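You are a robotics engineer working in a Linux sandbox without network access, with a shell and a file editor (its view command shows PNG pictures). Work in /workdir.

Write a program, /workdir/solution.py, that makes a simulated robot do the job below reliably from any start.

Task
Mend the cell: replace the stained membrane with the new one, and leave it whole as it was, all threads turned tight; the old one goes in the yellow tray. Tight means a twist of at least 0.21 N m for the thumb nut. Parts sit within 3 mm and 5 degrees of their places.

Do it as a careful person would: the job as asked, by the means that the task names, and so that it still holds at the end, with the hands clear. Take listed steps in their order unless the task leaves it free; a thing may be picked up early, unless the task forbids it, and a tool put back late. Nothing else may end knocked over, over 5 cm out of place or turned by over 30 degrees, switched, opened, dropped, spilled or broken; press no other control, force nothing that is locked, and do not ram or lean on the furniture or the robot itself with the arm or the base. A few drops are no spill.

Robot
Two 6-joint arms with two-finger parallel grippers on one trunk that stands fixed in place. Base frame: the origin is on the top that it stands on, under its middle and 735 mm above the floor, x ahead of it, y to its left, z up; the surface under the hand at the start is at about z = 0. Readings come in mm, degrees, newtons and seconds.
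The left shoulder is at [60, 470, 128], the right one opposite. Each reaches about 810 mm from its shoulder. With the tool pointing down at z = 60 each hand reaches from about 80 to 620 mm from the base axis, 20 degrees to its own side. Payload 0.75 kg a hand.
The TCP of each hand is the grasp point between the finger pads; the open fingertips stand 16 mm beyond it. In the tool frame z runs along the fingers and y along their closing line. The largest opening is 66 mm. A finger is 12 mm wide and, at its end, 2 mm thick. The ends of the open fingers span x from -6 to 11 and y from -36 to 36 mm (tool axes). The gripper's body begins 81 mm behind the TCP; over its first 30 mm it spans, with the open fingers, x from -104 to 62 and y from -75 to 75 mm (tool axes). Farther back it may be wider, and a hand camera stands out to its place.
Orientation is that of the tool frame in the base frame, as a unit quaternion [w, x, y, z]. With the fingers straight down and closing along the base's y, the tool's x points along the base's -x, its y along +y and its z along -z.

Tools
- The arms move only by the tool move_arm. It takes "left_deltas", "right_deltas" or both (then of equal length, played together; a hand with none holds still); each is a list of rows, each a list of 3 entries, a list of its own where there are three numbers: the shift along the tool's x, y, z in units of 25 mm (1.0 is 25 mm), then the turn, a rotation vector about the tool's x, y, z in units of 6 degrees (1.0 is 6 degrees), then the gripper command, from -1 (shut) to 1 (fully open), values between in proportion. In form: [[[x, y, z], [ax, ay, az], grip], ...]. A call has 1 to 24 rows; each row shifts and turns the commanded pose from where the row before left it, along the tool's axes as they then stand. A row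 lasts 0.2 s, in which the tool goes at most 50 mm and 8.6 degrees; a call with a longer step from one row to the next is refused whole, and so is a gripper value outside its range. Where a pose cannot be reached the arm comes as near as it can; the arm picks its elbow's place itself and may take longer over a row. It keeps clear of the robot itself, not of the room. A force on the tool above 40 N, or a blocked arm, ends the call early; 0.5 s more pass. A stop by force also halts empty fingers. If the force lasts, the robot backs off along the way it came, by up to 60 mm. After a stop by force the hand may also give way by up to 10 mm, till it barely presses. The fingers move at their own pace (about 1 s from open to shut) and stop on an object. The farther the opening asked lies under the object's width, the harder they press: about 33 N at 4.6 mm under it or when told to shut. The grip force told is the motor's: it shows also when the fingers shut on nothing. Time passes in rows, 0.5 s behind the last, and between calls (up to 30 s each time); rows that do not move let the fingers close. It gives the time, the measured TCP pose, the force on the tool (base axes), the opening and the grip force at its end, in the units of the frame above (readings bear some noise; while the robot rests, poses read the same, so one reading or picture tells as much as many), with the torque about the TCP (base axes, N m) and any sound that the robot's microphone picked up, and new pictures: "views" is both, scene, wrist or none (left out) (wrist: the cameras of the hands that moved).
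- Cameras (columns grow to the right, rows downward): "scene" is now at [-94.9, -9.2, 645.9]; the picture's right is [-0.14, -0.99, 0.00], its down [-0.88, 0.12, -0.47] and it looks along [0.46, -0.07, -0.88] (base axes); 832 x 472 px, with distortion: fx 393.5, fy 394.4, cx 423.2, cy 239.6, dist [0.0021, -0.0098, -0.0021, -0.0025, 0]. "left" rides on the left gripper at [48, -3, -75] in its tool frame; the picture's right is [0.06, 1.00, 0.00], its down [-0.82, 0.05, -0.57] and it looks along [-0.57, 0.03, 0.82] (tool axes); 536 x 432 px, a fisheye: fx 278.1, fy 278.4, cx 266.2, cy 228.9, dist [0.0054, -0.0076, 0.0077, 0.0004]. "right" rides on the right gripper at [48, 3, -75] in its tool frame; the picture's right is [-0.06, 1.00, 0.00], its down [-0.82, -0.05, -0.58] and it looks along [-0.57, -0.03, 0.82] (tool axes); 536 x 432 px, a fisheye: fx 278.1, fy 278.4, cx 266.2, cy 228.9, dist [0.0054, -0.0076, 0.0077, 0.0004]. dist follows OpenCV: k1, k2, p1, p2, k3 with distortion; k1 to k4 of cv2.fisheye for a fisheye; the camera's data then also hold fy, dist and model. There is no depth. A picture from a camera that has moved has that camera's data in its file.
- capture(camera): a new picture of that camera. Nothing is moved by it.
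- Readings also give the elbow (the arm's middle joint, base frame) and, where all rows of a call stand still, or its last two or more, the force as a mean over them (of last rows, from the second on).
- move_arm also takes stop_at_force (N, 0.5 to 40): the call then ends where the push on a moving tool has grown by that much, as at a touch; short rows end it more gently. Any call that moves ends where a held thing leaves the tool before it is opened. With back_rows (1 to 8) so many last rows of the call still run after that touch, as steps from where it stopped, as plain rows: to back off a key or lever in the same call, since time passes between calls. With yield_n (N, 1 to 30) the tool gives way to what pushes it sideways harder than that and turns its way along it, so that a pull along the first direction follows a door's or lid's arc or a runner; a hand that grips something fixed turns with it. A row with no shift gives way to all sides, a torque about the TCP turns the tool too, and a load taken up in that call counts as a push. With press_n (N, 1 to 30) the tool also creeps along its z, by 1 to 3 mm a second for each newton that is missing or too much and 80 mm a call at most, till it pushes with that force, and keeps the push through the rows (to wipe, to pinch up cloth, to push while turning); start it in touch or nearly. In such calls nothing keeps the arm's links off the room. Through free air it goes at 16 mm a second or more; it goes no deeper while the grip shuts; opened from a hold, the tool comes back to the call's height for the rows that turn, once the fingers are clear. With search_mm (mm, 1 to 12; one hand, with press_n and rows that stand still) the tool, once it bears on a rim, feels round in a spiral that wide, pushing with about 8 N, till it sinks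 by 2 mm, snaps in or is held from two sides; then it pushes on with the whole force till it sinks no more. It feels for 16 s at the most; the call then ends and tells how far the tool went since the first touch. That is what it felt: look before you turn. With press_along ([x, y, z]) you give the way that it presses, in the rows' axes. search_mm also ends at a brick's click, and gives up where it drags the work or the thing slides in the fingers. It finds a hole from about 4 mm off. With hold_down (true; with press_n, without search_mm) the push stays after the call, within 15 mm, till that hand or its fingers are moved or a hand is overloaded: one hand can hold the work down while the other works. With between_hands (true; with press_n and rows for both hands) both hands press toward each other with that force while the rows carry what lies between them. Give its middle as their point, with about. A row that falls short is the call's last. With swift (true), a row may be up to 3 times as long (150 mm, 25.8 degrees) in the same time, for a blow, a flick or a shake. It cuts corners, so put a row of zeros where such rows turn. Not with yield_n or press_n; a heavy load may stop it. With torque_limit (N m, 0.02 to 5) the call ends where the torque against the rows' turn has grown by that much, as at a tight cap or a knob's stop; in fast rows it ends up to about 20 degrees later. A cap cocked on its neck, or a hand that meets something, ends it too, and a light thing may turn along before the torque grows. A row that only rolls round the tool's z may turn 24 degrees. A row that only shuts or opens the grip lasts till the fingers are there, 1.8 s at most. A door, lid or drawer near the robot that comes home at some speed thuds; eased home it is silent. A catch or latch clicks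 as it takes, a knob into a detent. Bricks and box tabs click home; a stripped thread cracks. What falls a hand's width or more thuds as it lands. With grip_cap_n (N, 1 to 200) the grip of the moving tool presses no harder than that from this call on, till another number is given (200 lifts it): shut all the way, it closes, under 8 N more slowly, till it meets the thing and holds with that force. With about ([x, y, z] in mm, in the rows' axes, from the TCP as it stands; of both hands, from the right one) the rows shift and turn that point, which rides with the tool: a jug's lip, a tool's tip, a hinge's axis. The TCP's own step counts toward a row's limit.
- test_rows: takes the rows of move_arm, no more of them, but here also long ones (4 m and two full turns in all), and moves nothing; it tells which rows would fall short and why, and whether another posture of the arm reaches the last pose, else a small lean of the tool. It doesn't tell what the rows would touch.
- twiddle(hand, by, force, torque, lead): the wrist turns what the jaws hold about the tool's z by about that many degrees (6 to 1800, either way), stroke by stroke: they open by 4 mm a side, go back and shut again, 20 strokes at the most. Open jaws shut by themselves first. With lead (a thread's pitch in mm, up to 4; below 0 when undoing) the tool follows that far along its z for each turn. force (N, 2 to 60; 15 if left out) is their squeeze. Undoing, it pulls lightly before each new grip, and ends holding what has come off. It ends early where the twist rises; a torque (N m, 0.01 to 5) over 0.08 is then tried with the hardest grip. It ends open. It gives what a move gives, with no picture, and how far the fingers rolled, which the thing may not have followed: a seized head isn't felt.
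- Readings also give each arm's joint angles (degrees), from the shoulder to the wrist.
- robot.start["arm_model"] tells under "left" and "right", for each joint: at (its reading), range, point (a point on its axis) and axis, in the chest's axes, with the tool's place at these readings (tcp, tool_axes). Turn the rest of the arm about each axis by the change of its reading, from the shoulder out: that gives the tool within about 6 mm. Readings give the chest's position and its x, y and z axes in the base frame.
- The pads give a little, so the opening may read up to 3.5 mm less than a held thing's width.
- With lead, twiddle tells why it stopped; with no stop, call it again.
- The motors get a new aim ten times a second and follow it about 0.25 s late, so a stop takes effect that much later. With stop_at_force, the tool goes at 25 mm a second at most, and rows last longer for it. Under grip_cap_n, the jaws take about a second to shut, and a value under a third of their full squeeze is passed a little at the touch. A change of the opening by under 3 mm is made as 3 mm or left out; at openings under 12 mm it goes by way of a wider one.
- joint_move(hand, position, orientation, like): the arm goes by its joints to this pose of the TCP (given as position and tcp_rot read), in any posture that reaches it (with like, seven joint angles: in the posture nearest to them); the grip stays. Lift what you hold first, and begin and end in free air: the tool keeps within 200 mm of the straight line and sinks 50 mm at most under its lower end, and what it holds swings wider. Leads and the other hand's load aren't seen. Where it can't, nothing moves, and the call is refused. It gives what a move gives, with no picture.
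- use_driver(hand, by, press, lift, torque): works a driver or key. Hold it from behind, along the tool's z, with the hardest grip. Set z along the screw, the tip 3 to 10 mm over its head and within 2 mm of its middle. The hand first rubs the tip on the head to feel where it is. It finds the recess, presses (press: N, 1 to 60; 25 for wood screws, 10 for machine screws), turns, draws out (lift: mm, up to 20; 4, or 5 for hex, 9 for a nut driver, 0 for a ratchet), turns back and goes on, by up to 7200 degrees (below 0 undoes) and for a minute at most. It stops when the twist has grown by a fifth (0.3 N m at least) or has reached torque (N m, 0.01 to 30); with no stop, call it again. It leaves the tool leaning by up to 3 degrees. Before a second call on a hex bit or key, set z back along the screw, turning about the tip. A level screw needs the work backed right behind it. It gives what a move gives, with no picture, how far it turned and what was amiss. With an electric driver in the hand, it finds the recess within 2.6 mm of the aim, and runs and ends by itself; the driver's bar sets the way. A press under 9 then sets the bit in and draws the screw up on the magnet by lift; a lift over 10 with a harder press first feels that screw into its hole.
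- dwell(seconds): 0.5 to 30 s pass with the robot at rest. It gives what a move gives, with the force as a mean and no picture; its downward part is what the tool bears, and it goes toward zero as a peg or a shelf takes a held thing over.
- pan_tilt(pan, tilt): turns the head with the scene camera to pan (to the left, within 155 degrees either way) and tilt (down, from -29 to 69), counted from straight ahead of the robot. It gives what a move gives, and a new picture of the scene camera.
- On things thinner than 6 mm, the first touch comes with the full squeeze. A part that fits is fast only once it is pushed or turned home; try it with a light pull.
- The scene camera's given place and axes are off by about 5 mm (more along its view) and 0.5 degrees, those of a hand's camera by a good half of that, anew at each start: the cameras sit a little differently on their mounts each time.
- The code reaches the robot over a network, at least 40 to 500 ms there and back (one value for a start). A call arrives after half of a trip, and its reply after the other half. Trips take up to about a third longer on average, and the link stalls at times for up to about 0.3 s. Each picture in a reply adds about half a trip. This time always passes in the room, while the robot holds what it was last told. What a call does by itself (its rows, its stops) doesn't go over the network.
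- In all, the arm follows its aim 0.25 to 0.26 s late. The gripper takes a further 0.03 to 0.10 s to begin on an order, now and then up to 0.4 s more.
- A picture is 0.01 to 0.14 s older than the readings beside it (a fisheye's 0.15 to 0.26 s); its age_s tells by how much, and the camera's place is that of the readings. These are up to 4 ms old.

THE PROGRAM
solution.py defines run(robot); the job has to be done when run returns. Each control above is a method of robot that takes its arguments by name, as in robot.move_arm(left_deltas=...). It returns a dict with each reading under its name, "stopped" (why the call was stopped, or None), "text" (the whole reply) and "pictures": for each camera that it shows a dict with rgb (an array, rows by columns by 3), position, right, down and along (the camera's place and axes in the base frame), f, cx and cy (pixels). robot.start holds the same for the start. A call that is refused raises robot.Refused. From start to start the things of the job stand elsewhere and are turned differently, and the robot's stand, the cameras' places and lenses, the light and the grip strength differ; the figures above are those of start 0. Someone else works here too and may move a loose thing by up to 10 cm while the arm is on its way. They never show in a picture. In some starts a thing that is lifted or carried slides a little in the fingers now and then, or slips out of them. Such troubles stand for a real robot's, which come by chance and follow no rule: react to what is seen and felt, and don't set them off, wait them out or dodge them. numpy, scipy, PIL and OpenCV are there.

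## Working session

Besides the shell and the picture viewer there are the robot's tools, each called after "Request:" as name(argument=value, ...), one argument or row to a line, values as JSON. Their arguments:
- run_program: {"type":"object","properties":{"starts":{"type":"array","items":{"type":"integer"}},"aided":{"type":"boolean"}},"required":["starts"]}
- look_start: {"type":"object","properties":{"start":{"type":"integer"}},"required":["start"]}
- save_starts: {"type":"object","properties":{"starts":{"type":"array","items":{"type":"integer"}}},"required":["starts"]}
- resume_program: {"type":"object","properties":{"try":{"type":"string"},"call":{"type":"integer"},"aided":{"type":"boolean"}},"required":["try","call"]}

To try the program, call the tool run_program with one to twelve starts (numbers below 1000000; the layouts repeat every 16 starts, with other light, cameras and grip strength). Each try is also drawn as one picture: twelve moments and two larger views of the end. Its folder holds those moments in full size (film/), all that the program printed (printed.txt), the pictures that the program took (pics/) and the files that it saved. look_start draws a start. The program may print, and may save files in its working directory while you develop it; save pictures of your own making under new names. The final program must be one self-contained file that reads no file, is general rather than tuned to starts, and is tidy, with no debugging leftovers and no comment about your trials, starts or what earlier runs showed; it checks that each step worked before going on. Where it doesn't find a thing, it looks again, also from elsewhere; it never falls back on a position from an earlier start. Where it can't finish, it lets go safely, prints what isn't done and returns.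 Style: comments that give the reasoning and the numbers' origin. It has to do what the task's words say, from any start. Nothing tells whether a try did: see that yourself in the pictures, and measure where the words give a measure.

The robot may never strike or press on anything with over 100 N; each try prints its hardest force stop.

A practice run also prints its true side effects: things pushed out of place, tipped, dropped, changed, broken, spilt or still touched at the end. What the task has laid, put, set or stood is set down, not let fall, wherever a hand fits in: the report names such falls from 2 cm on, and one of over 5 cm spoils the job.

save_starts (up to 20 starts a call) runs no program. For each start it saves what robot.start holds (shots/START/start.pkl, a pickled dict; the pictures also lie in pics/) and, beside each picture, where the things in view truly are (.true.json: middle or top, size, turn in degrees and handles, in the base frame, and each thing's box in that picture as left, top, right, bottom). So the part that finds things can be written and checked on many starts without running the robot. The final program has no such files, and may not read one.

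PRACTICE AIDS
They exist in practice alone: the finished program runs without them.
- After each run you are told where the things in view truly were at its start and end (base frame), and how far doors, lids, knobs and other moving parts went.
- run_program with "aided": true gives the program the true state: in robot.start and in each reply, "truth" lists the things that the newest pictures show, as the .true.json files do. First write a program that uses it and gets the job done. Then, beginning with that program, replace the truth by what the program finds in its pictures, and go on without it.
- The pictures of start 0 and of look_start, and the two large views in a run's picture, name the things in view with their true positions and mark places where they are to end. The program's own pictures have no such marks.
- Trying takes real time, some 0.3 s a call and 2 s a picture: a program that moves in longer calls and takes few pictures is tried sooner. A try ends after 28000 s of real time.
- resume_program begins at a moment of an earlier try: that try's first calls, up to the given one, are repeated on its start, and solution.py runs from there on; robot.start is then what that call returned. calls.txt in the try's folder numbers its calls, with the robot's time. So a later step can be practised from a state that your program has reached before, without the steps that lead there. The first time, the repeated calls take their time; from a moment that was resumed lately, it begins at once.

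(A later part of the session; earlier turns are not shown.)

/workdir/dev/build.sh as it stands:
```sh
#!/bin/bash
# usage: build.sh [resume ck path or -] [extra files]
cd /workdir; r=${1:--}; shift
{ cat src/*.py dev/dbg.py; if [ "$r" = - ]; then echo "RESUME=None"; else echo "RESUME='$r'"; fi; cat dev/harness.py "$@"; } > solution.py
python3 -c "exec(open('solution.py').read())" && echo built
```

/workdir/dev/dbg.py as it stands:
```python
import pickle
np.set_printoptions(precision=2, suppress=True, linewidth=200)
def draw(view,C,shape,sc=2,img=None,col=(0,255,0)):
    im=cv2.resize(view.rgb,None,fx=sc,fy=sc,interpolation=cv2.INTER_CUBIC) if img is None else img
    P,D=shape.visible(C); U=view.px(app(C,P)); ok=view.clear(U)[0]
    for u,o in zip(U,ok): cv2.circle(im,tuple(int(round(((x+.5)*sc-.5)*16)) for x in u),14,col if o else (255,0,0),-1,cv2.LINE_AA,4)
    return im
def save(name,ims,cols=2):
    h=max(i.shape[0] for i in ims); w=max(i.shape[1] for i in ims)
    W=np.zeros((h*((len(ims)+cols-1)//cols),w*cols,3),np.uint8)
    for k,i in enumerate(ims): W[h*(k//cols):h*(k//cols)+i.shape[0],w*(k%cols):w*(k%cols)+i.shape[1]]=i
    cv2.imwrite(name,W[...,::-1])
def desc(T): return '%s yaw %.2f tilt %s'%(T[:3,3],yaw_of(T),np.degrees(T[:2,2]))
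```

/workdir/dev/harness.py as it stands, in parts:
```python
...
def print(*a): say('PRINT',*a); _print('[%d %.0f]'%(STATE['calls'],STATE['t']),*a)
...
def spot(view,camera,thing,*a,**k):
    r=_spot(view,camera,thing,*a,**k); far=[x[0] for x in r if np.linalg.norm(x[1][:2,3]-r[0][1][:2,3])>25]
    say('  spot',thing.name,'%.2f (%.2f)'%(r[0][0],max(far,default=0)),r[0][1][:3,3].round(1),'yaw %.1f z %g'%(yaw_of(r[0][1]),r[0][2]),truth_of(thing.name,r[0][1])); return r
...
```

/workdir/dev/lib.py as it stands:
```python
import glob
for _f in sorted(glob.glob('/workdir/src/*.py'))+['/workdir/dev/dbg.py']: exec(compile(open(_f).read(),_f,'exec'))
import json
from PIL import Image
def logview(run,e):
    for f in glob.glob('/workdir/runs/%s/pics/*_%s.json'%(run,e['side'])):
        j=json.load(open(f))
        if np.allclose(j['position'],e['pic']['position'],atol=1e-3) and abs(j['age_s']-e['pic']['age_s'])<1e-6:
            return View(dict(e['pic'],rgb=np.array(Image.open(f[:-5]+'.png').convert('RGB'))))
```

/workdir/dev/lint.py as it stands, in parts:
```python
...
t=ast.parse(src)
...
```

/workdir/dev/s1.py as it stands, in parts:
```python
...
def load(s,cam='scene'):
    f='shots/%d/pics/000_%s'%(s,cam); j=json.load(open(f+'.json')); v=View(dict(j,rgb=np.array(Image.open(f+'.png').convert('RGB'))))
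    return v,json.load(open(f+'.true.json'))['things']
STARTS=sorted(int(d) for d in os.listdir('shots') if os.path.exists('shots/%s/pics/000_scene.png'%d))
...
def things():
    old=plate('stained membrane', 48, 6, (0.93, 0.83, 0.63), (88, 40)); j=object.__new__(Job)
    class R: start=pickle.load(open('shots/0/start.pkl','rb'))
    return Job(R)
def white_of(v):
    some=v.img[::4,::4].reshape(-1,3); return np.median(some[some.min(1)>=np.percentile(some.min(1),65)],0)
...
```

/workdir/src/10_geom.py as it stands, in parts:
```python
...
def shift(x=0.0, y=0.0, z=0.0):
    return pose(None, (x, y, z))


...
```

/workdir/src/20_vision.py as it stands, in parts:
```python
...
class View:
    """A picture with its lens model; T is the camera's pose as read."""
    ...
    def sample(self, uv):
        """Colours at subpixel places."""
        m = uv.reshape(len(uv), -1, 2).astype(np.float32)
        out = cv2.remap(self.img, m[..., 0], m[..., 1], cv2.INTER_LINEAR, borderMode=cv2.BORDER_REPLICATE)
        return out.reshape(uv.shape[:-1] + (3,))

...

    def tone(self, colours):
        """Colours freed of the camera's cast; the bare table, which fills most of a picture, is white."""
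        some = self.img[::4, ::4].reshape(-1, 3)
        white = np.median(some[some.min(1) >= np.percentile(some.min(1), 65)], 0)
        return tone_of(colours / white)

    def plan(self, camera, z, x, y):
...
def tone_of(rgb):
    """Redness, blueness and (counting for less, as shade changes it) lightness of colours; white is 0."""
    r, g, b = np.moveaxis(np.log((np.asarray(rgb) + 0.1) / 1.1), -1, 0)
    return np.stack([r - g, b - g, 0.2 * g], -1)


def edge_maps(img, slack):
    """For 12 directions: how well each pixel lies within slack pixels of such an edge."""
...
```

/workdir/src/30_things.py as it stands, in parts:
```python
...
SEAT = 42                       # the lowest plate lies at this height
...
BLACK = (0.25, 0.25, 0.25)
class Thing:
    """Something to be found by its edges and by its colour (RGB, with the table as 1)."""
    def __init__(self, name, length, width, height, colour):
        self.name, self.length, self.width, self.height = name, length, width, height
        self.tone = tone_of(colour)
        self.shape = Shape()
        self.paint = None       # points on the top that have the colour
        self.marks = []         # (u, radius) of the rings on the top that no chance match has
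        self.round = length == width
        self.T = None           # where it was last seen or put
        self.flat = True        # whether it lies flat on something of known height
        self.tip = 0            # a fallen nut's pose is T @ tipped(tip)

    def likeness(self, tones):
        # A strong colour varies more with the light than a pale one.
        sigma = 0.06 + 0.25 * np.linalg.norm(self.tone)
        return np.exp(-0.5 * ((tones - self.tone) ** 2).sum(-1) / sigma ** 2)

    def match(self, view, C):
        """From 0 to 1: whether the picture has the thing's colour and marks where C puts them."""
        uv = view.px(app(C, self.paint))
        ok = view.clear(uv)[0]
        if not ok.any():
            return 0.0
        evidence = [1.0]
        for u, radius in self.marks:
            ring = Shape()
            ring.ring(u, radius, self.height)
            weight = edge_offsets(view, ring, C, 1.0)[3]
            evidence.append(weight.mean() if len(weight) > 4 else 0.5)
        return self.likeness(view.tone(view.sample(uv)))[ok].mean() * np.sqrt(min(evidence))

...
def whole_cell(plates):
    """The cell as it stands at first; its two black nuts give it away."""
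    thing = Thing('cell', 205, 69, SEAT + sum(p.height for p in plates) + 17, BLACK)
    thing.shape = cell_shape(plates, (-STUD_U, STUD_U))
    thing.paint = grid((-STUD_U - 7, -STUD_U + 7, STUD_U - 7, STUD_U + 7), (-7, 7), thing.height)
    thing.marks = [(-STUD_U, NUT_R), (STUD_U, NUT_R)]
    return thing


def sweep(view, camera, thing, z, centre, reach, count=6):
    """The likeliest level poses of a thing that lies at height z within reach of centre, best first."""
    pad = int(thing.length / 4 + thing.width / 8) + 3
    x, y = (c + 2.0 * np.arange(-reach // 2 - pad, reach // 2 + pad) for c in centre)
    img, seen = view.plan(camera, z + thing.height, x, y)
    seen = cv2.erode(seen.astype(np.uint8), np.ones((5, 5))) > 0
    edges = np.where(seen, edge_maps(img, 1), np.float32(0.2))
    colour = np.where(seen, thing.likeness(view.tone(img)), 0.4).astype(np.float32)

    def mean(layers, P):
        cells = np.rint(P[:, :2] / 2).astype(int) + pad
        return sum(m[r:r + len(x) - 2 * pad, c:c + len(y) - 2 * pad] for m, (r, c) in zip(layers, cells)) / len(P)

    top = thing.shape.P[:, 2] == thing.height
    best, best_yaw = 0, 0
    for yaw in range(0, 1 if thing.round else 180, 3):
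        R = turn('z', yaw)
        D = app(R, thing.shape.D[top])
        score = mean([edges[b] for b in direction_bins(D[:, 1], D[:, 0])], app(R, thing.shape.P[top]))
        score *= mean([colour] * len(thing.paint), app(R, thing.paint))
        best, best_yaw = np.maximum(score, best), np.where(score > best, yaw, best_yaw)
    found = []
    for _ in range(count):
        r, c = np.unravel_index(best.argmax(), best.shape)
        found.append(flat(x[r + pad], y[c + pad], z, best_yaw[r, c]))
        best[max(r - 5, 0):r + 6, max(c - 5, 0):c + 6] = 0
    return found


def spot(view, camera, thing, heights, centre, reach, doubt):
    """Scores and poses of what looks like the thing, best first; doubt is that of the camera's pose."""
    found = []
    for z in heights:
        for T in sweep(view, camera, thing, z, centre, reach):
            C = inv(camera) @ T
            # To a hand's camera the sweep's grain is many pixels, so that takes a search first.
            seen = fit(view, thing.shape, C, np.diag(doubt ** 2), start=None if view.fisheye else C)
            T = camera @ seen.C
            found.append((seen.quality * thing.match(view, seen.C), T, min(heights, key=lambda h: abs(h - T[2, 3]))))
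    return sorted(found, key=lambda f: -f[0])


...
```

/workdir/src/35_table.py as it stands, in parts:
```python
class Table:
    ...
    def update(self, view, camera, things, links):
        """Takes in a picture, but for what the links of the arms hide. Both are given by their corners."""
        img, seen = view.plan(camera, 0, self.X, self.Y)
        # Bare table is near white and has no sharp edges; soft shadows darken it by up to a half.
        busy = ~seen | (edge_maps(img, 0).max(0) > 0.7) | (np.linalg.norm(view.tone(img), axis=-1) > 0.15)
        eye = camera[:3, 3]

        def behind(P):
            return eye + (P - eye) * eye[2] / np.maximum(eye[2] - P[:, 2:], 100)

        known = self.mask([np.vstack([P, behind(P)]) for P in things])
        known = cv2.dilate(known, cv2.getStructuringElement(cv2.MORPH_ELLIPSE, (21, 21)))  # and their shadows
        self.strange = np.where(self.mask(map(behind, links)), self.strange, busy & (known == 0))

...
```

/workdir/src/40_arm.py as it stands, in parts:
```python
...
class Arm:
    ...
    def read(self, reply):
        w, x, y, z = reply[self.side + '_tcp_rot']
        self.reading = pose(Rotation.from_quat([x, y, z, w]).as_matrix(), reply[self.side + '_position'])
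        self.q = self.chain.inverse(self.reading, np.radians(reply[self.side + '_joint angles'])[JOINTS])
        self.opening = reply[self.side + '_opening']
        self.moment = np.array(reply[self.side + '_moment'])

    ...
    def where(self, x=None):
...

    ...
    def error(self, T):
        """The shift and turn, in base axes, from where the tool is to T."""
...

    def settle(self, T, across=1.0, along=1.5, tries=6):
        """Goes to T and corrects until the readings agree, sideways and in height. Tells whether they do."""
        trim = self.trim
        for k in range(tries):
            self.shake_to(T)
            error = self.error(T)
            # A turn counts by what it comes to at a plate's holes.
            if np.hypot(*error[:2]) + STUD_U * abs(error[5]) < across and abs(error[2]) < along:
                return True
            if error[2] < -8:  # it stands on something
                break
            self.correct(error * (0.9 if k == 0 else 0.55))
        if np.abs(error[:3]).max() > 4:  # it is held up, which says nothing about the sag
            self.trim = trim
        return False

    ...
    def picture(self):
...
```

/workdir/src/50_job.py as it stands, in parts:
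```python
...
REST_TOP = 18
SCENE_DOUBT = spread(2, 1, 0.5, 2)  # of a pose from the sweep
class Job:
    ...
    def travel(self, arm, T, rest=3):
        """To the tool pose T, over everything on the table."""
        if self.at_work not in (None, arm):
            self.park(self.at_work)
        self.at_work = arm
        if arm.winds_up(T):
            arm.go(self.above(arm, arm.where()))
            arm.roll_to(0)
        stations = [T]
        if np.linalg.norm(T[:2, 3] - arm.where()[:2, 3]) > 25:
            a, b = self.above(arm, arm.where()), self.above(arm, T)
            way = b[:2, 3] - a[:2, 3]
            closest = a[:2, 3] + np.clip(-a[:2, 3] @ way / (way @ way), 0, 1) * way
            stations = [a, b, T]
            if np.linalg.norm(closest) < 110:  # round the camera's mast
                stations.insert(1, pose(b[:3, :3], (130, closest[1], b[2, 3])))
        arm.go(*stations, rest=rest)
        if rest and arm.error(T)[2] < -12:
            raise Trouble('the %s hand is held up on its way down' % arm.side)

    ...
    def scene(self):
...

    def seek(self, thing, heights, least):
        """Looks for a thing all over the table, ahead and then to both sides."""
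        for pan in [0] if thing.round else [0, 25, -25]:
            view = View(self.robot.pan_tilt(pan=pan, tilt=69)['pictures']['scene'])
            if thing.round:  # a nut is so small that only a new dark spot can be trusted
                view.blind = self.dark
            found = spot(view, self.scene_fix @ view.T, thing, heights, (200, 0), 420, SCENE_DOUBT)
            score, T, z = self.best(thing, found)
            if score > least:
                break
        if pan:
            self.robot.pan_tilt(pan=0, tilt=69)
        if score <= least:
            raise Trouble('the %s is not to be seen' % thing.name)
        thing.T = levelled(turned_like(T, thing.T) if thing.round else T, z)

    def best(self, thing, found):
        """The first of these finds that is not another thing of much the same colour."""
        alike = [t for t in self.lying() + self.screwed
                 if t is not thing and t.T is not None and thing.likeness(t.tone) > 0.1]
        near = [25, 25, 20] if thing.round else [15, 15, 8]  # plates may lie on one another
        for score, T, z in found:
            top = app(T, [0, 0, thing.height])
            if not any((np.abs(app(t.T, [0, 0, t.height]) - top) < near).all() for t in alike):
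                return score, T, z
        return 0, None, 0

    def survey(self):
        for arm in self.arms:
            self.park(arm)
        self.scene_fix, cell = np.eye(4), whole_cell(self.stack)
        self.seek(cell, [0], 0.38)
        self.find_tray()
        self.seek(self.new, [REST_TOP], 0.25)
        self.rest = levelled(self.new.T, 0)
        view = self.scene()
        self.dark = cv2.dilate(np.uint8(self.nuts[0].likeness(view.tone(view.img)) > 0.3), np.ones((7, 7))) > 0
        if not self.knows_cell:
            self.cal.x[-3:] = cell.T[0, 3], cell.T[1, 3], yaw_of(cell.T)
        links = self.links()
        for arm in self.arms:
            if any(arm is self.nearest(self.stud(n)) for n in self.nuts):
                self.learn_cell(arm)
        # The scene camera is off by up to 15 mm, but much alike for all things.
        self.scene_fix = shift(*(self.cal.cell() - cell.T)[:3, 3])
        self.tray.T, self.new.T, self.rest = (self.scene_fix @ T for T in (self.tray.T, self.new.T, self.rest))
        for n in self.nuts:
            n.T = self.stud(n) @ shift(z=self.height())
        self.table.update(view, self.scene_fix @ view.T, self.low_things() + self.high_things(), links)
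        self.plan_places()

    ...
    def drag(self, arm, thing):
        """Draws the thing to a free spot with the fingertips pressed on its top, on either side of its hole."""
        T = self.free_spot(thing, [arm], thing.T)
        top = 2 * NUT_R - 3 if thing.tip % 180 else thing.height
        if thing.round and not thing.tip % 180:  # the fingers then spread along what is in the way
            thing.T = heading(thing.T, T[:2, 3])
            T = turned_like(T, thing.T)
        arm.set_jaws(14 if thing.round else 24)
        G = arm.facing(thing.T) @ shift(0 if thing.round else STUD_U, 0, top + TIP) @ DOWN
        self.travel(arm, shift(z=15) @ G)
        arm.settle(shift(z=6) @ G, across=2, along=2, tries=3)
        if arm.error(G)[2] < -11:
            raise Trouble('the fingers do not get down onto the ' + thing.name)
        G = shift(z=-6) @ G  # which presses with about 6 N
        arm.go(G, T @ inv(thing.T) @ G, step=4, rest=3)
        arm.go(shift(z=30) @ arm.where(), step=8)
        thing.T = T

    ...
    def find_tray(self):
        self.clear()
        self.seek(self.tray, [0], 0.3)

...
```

```bash
cd /workdir; cat > dev/sub.py <<'EOF'
def sub(path, a, b):
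    s=open(path).read(); assert s.count(a)==1, (path,a,s.count(a)); open(path,'w').write(s.replace(a,b))
EOF
python3 - <<'EOF'
exec(open('dev/sub.py').read())
sub('src/20_vision.py','''    def tone(self, colours):
        """Colours freed of the camera's cast; the bare table, which fills most of a picture, is white."""
        some = self.img[::4, ::4].reshape(-1, 3)
        white = np.median(some[some.min(1) >= np.percentile(some.min(1), 65)], 0)
        return tone_of(colours / white)
''','''    def balanced(self, colours, guess=1.0):
        """Colours freed of the camera's cast; the bare table, which fills most of a picture, is 1.

        An overexposed channel is taken to be as in the guessed colour, but at most a fifth brighter.
        """
        some = self.img[::4, ::4].reshape(-1, 3)
        ratio = colours / np.median(some[some.min(1) >= np.percentile(some.min(1), 65)], 0)
        expected = (ratio / guess).max(-1, keepdims=True) * guess
        return np.where(colours > 248, np.minimum(expected, 1.2 * ratio), ratio)
''')
sub('src/30_things.py','''        self.tone = tone_of(colour)
''','''        self.colour = np.array(colour)
''')
sub('src/30_things.py','''    def likeness(self, tones):
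        # A strong colour varies more with the light than a pale one.
        sigma = 0.06 + 0.25 * np.linalg.norm(self.tone)
        return np.exp(-0.5 * ((tones - self.tone) ** 2).sum(-1) / sigma ** 2)
''','''    def likeness(self, colours, view=None):
        """From 0 to 1: how like its own these colours are, which may be as they stand in a picture."""
        tones, own = tone_of(view.balanced(colours, self.colour) if view else colours), tone_of(self.colour)
        sigma = 0.06 + 0.25 * np.linalg.norm(own)  # a strong colour varies more with the light than a pale one
        return np.exp(-0.5 * ((tones - own) ** 2).sum(-1) / sigma ** 2)
''')
sub('src/30_things.py','self.likeness(view.tone(view.sample(uv)))','self.likeness(view.sample(uv), view)')
sub('src/30_things.py','thing.likeness(view.tone(img))','thing.likeness(img, view)')
sub('src/35_table.py','''        busy = ~seen | (edge_maps(img, 0).max(0) > 0.7) | (np.linalg.norm(view.tone(img), axis=-1) > 0.15)
''','''        tinted = np.linalg.norm(tone_of(view.balanced(img)), axis=-1) > 0.15
        busy = ~seen | tinted | (edge_maps(img, 0).max(0) > 0.7)
''')
sub('src/50_job.py','thing.likeness(t.tone)','thing.likeness(t.colour)')
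sub('src/50_job.py','self.nuts[0].likeness(view.tone(view.img))','self.nuts[0].likeness(view.img, view)')
sub('src/30_things.py','def sweep(view, camera, thing, z, centre, reach, count=6):','def sweep(view, camera, thing, z, centre, reach, count):')
sub('src/30_things.py','''        for T in sweep(view, camera, thing, z, centre, reach):
''','''        for T in sweep(view, camera, thing, z, centre, reach, reach // 20):
''')
sub('src/50_job.py','''        """Looks for a thing all over the table, ahead and then to both sides."""
        for pan in [0] if thing.round else [0, 25, -25]:
''','''        """Looks for a thing all over the table, ahead and, unless it is plain to see, to both sides."""
        finds = []
        for pan in [0] if thing.round else [0, 25, -25]:
''')
sub('src/50_job.py','''            score, T, z = self.best(thing, found)
            if score > least:
                break
        if pan:
            self.robot.pan_tilt(pan=0, tilt=69)
        if score <= least:
''','''            finds.append(self.best(thing, found))
            if finds[-1][0] > 1.5 * least:
                break
        if pan:
            self.robot.pan_tilt(pan=0, tilt=69)
        score, T, z = max(finds, key=lambda f: f[0])
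        if score < least:
''')
sub('src/50_job.py','self.seek(cell, [0], 0.38)','self.seek(cell, [0], 0.25)')
sub('src/50_job.py','self.seek(self.new, [REST_TOP], 0.25)','self.seek(self.new, [REST_TOP], 0.2)')
sub('src/50_job.py','self.seek(self.tray, [0], 0.3)','self.seek(self.tray, [0], 0.22)')
# held up
sub('src/40_arm.py','''            if error[2] < -8:  # it stands on something
                break
''','''            if self.held_up(T):
                break
''')
sub('src/40_arm.py','''    def settle(self''','''    def held_up(self, T):
        """Whether the tool has stayed above its aim for T by more than friction accounts for."""
        return self.error(T)[2] + self.trim[2] < -9

    def settle(self''')
sub('src/50_job.py','''if rest and arm.error(T)[2] < -12:''','''if rest and arm.held_up(shift(z=3) @ T):''')
sub('src/50_job.py','''        if arm.error(G)[2] < -11:
''','''        if arm.held_up(G):
''')
EOF
grep -n "settle False" runs/01[35]*/log.txt runs/029*/log.txt | awk '{print}' | python3 -c "
import sys,re
v=[]
for l in sys.stdin:
    a=re.findall(r'\[([^\]]*)\]',l); e=list(map(float,a[1].split())); t=list(map(float,a[3].split())); v.append((round(e[2]+t[2],1),l.split('/')[1]))
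print(sorted(v)[:25])"; cat runs/01[35]*/log.txt runs/029*/log.txt | grep "settle True" | python3 -c "
import sys,re,numpy as np
v=[]
for l in sys.stdin:
    a=re.findall(r'\[([^\]]*)\]',l); e=list(map(float,a[1].split())); t=list(map(float,a[3].split())); v.append(e[2]+t[2])
print(np.percentile(v,[0,1,5,50,95,99,100]))"
```

```text
[(-19.0, '015_start0'), (-7.1, '015_start13'), (-5.4, '013_start4'), (-5.3, '029_start35'), (-5.2, '029_start36'), (-4.2, '013_start6'), (-3.9, '015_start6'), (-3.8, '029_start35'), (-3.5, '029_start46'), (-3.1, '029_start33'), (-2.9, '029_start46'), (-2.8, '029_start46'), (-2.6, '029_start46'), (-2.4, '029_start38'), (-1.8, '029_start46'), (-1.6, '029_start32'), (-1.4, '029_start46'), (-1.3, '029_start46'), (-0.9, '029_start32'), (-0.9, '029_start42'), (-0.6, '029_start32'), (-0.5, '029_start32'), (-0.4, '029_start34'), (-0.4, '029_start46'), (-0.3, '015_start14')]
[-4.3   -2.147 -0.6    3.6    8.17  10.994 12.5  ]
```

```bash
cd /workdir; python3 - <<'EOF'
exec(open('dev/sub.py').read())
sub('src/40_arm.py','self.trim[2] < -9','self.trim[2] < -10')
sub('src/50_job.py','''        if arm.held_up(G):
''','''        if arm.error(G)[2] < -11:
''')
EOF
cat > dev/s6.py <<'EOF'
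exec(open('dev/s1.py').read().split("if __name__")[0])
from multiprocessing import Pool
cv2.setNumThreads(1)
def picview(f):
    j=json.load(open(f[:-4]+'.json')); return View(dict(j,rgb=np.array(Image.open(f).convert('RGB'))))
job=things(); cell=whole_cell(job.stack)
def one(a):
    s,f=a; v,tr=load(s%16 if f else s); tr={t['name']:t for t in tr}
    if f: v=picview(f)
    out=[]
    for th,name,z in ((cell,'stained membrane',0),(job.tray,'tray',0),(job.new,'new membrane',18)):
        if name not in tr: out.append((np.nan,0)); continue
        r=spot(v,v.T,th,[z],(200,0),420,SCENE_DOUBT); d=[np.linalg.norm(x[1][:2,3]-tr[name]['centre'][:2]) for x in r]
        out.append((max([x[0] for x,e in zip(r,d) if e<22],default=0),max([x[0] for x,e in zip(r,d) if e>=22],default=0)))
    return s,f,out
jobs=[(int(r.split('start')[1]),sorted(glob.glob(r+'/pics/*scene.png'))[1]) for r in sorted(glob.glob('runs/01[35]_*')+glob.glob('runs/029_*')) if len(glob.glob(r+'/pics/*scene.png'))>1]+[(s,None) for s in STARTS]
import time; t=time.time()
with Pool(2) as p: R=p.map(one,jobs)
print(time.time()-t,len(R)); pickle.dump(R,open('dev/s6.pkl','wb'))
for k,n in enumerate(('cell','tray','new')):
    for tag,RR in(('parked',[r for r in R if r[1]]),('start',[r for r in R if not r[1]])):
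        print(n,tag,'lowest',[(r[0],round(r[2][k][0],2),round(r[2][k][1],2)) for r in sorted([r for r in RR if r[2][k][0]==r[2][k][0]],key=lambda r:r[2][k][0])[:12]],'false max',np.sort([r[2][k][1] for r in RR])[-4:])
EOF
python3 dev/lint.py; timeout 570 python3 dev/s6.py | sed 's/np.float..(\([0-9.]*\))/\1/g'
```

```text
undefined set()
unused defs set() unused attrs set() unused names {'PER_ARM', 'MOST_TRIM'}
unknown attrs set()
long lines []
```

```bash
cd /workdir; export OMP_NUM_THREADS=1 OPENBLAS_NUM_THREADS=1; python3 dev/s6.py | sed 's/np.float..(\([0-9.]*\))/\1/g'
```

```text
Still running in the background as job /tmp/bash_jobs.1000/f81d0f19760d (pid 8814).
```

```bash
cat /tmp/bash_jobs.1000/f81d0f19760d/stdout /tmp/bash_jobs.1000/f81d0f19760d/stderr
```

```text
729.1816494464874 141
cell parked lowest [(47, 0.3, 0.17), (1, 0.41, 0.22), (46, 0.48, 0.19), (10, 0.51, 0.24), (40, 0.52, 0.23), (13, 0.52, 0.27), (10, 0.52, 0.23), (12, 0.53, 0.26), (4, 0.53, 0.22), (33, 0.53, 0.28), (14, 0.54, 0.21), (5, 0.55, 0.28)] false max [0.3  0.3  0.32 0.33]
cell start lowest [(47, 0.34, 0.17), (1, 0.43, 0.21), (102, 0.47, 0.24), (190, 0.48, 0.24), (163, 0.49, 0.23), (110, 0.49, 0.25), (186, 0.5, 0.27), (152, 0.5, 0.28), (150, 0.5, 0.24), (126, 0.51, 0.27), (173, 0.51, 0.28), (181, 0.51, 0.25)] false max [0.33 0.33 0.33 0.35]
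tray parked lowest [(47, 0.53, 0.27), (0, 0.58, 0.38), (11, 0.59, 0.31), (42, 0.59, 0.29), (2, 0.59, 0.32), (40, 0.59, 0.29), (2, 0.59, 0.32), (7, 0.59, 0.31), (46, 0.6, 0.32), (7, 0.6, 0.32), (36, 0.6, 0.42), (39, 0.6, 0.32)] false max [0.37 0.38 0.42 0.46]
tray start lowest [(102, 0.48, 0.37), (159, 0.51, 0.3), (47, 0.53, 0.27), (143, 0.53, 0.29), (100, 0.56, 0.43), (139, 0.57, 0.31), (11, 0.58, 0.31), (126, 0.59, 0.27), (140, 0.6, 0.32), (180, 0.6, 0.33), (164, 0.6, 0.35), (145, 0.6, 0.33)] false max [0.49 0.51 0.52 0.54]
new parked lowest [(40, 0.47, 0.1), (47, 0.53, 0.07), (1, 0.54, 0.11), (4, 0.56, 0.22), (32, 0.59, 0.14), (7, 0.61, 0.11), (0, 0.61, 0.18), (36, 0.61, 0.13), (7, 0.62, 0.12), (39, 0.64, 0.15), (33, 0.65, 0.13), (35, 0.65, 0.13)] false max [0.23 0.23 0.27 0.3 ]
new start lowest [(197, 0.56, 0.18), (102, 0.56, 0.11), (152, 0.56, 0.28), (101, 0.56, 0.17), (47, 0.57, 0.09), (7, 0.58, 0.13), (112, 0.59, 0.17), (4, 0.59, 0.15), (1, 0.6, 0.13), (137, 0.6, 0.29), (128, 0.6, 0.17), (125, 0.61, 0.28)] false max [0.3  0.34 0.35 0.36]
```

```bash
cd /workdir; python3 - <<'EOF'
import pickle,numpy as np
np.set_printoptions(precision=2,suppress=True)
rows=pickle.load(open('dev/s1.pkl','rb'))
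for n in('cell','yellow tray','new membrane'):
    r=np.array([x[4]/x[5] for x in rows if x[1]==n and x[2]>.6]); print(n,np.percentile(r,[2,50,98],axis=0).tolist().__repr__()[:0],np.percentile(r,[2,50,98],axis=0).round(2).tolist())
R=pickle.load(open('dev/s6.pkl','rb'))
for k in range(3): print(sorted([(round(float(r[2][k][0]/max(r[2][k][1],1e-3)),2),r[0]) for r in R if r[2][k][0]==r[2][k][0]])[:6])
EOF
```

```text
cell  [[0.37, 0.38, 0.38], [0.4, 0.4, 0.41], [0.45, 0.44, 0.45]]
yellow tray  [[0.7, 0.56, 0.19], [0.77, 0.63, 0.25], [0.83, 0.68, 0.3]]
new membrane  [[1.05, 1.05, 1.01], [1.13, 1.12, 1.12], [1.19, 1.18, 1.19]]
[(1.72, 141), (1.77, 47), (1.79, 10), (1.81, 152), (1.82, 132), (1.84, 1)]
[(1.25, 188), (1.3, 100), (1.31, 102), (1.34, 157), (1.35, 110), (1.39, 162)]
[(1.99, 152), (2.03, 104), (2.08, 137), (2.15, 125), (2.18, 156), (2.18, 157)]
```

```bash
cd /workdir; python3 - <<'EOF'
exec(open('dev/sub.py').read())
sub('src/30_things.py','''    """The cell as it stands at first; its two black nuts give it away."""
    thing = Thing('cell', 205, 69, SEAT + sum(p.height for p in plates) + 17, BLACK)''','''    """The cell as it stands at first; its two nuts, dark grey to the scene camera, give it away."""
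    thing = Thing('cell', 205, 69, SEAT + sum(p.height for p in plates) + 17, (0.35, 0.35, 0.35))''')
EOF
sed -i "s/((cell,'stained membrane',0),(job.tray,'tray',0),(job.new,'new membrane',18))/((cell,'stained membrane',0),)/; s/enumerate(('cell','tray','new'))/enumerate(('cell',))/" dev/s6.py; export OMP_NUM_THREADS=1 OPENBLAS_NUM_THREADS=1; python3 dev/s6.py | sed 's/np.float..(\([0-9.]*\))/\1/g'
```

```text
266.27381920814514 141
cell parked lowest [(47, 0.33, 0.19), (1, 0.53, 0.31), (46, 0.59, 0.24), (40, 0.63, 0.29), (13, 0.64, 0.31), (14, 0.65, 0.24), (4, 0.65, 0.24), (10, 0.65, 0.29), (33, 0.65, 0.32), (12, 0.66, 0.29), (35, 0.66, 0.28), (44, 0.66, 0.33)] false max [0.33 0.34 0.37 0.39]
cell start lowest [(47, 0.37, 0.19), (1, 0.51, 0.26), (102, 0.56, 0.26), (110, 0.58, 0.28), (190, 0.59, 0.28), (181, 0.6, 0.29), (186, 0.6, 0.3), (173, 0.6, 0.32), (163, 0.6, 0.27), (126, 0.61, 0.31), (150, 0.61, 0.28), (108, 0.61, 0.29)] false max [0.37 0.37 0.37 0.37]
```

```bash
cd /workdir; cat > dev/s7.py <<'EOF'
exec(open('dev/s1.py').read().split("if __name__")[0])
R=[]
for s in STARTS:
    for cam in('left','right'):
        v,tr=load(s,cam); w=white_of(v); g=v.rgb[...,1].astype(np.float32); noise=np.median(np.abs(cv2.Laplacian(g,cv2.CV_32F))[100:330,130:400])
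        b=cv2.GaussianBlur(g,(0,0),.7); b2=cv2.GaussianBlur(g,(0,0),2); gr=lambda b:np.percentile(np.hypot(cv2.Sobel(b,cv2.CV_32F,1,0),cv2.Sobel(b,cv2.CV_32F,0,1)),99.5)
        R.append((s,cam,w.max(),noise,gr(b)/gr(b2),abs(np.log(w[2]/w[0]))))
for k,n,sg in((2,'dark',1),(3,'noise',-1),(4,'blur',1),(5,'cast',-1)):
    print(n,[(r[0],r[1][0],round(float(r[k]),2)) for r in sorted(R,key=lambda r:sg*r[k])[:7]],'median',np.median([r[k] for r in R]))
EOF
python3 dev/s7.py; dev/build.sh -
```

```text
dark [(106, 'r', 138.49), (155, 'l', 149.35), (7, 'r', 155.76), (129, 'l', 156.18), (171, 'r', 163.11), (108, 'l', 163.7), (124, 'r', 173.18)] median 209.89224
noise [(15, 'r', 7.0), (102, 'l', 7.0), (117, 'l', 7.0), (119, 'l', 7.0), (125, 'l', 7.0), (142, 'r', 7.0), (2, 'r', 6.0)] median 4.0
blur [(156, 'r', 1.54), (7, 'r', 1.56), (140, 'l', 1.59), (12, 'r', 1.59), (127, 'r', 1.59), (169, 'l', 1.6), (132, 'l', 1.6)] median 1.8714333
cast [(154, 'r', 0.17), (186, 'r', 0.16), (145, 'r', 0.16), (187, 'r', 0.15), (188, 'r', 0.14), (4, 'l', 0.14), (187, 'l', 0.14)] median 0.045990225
built
```

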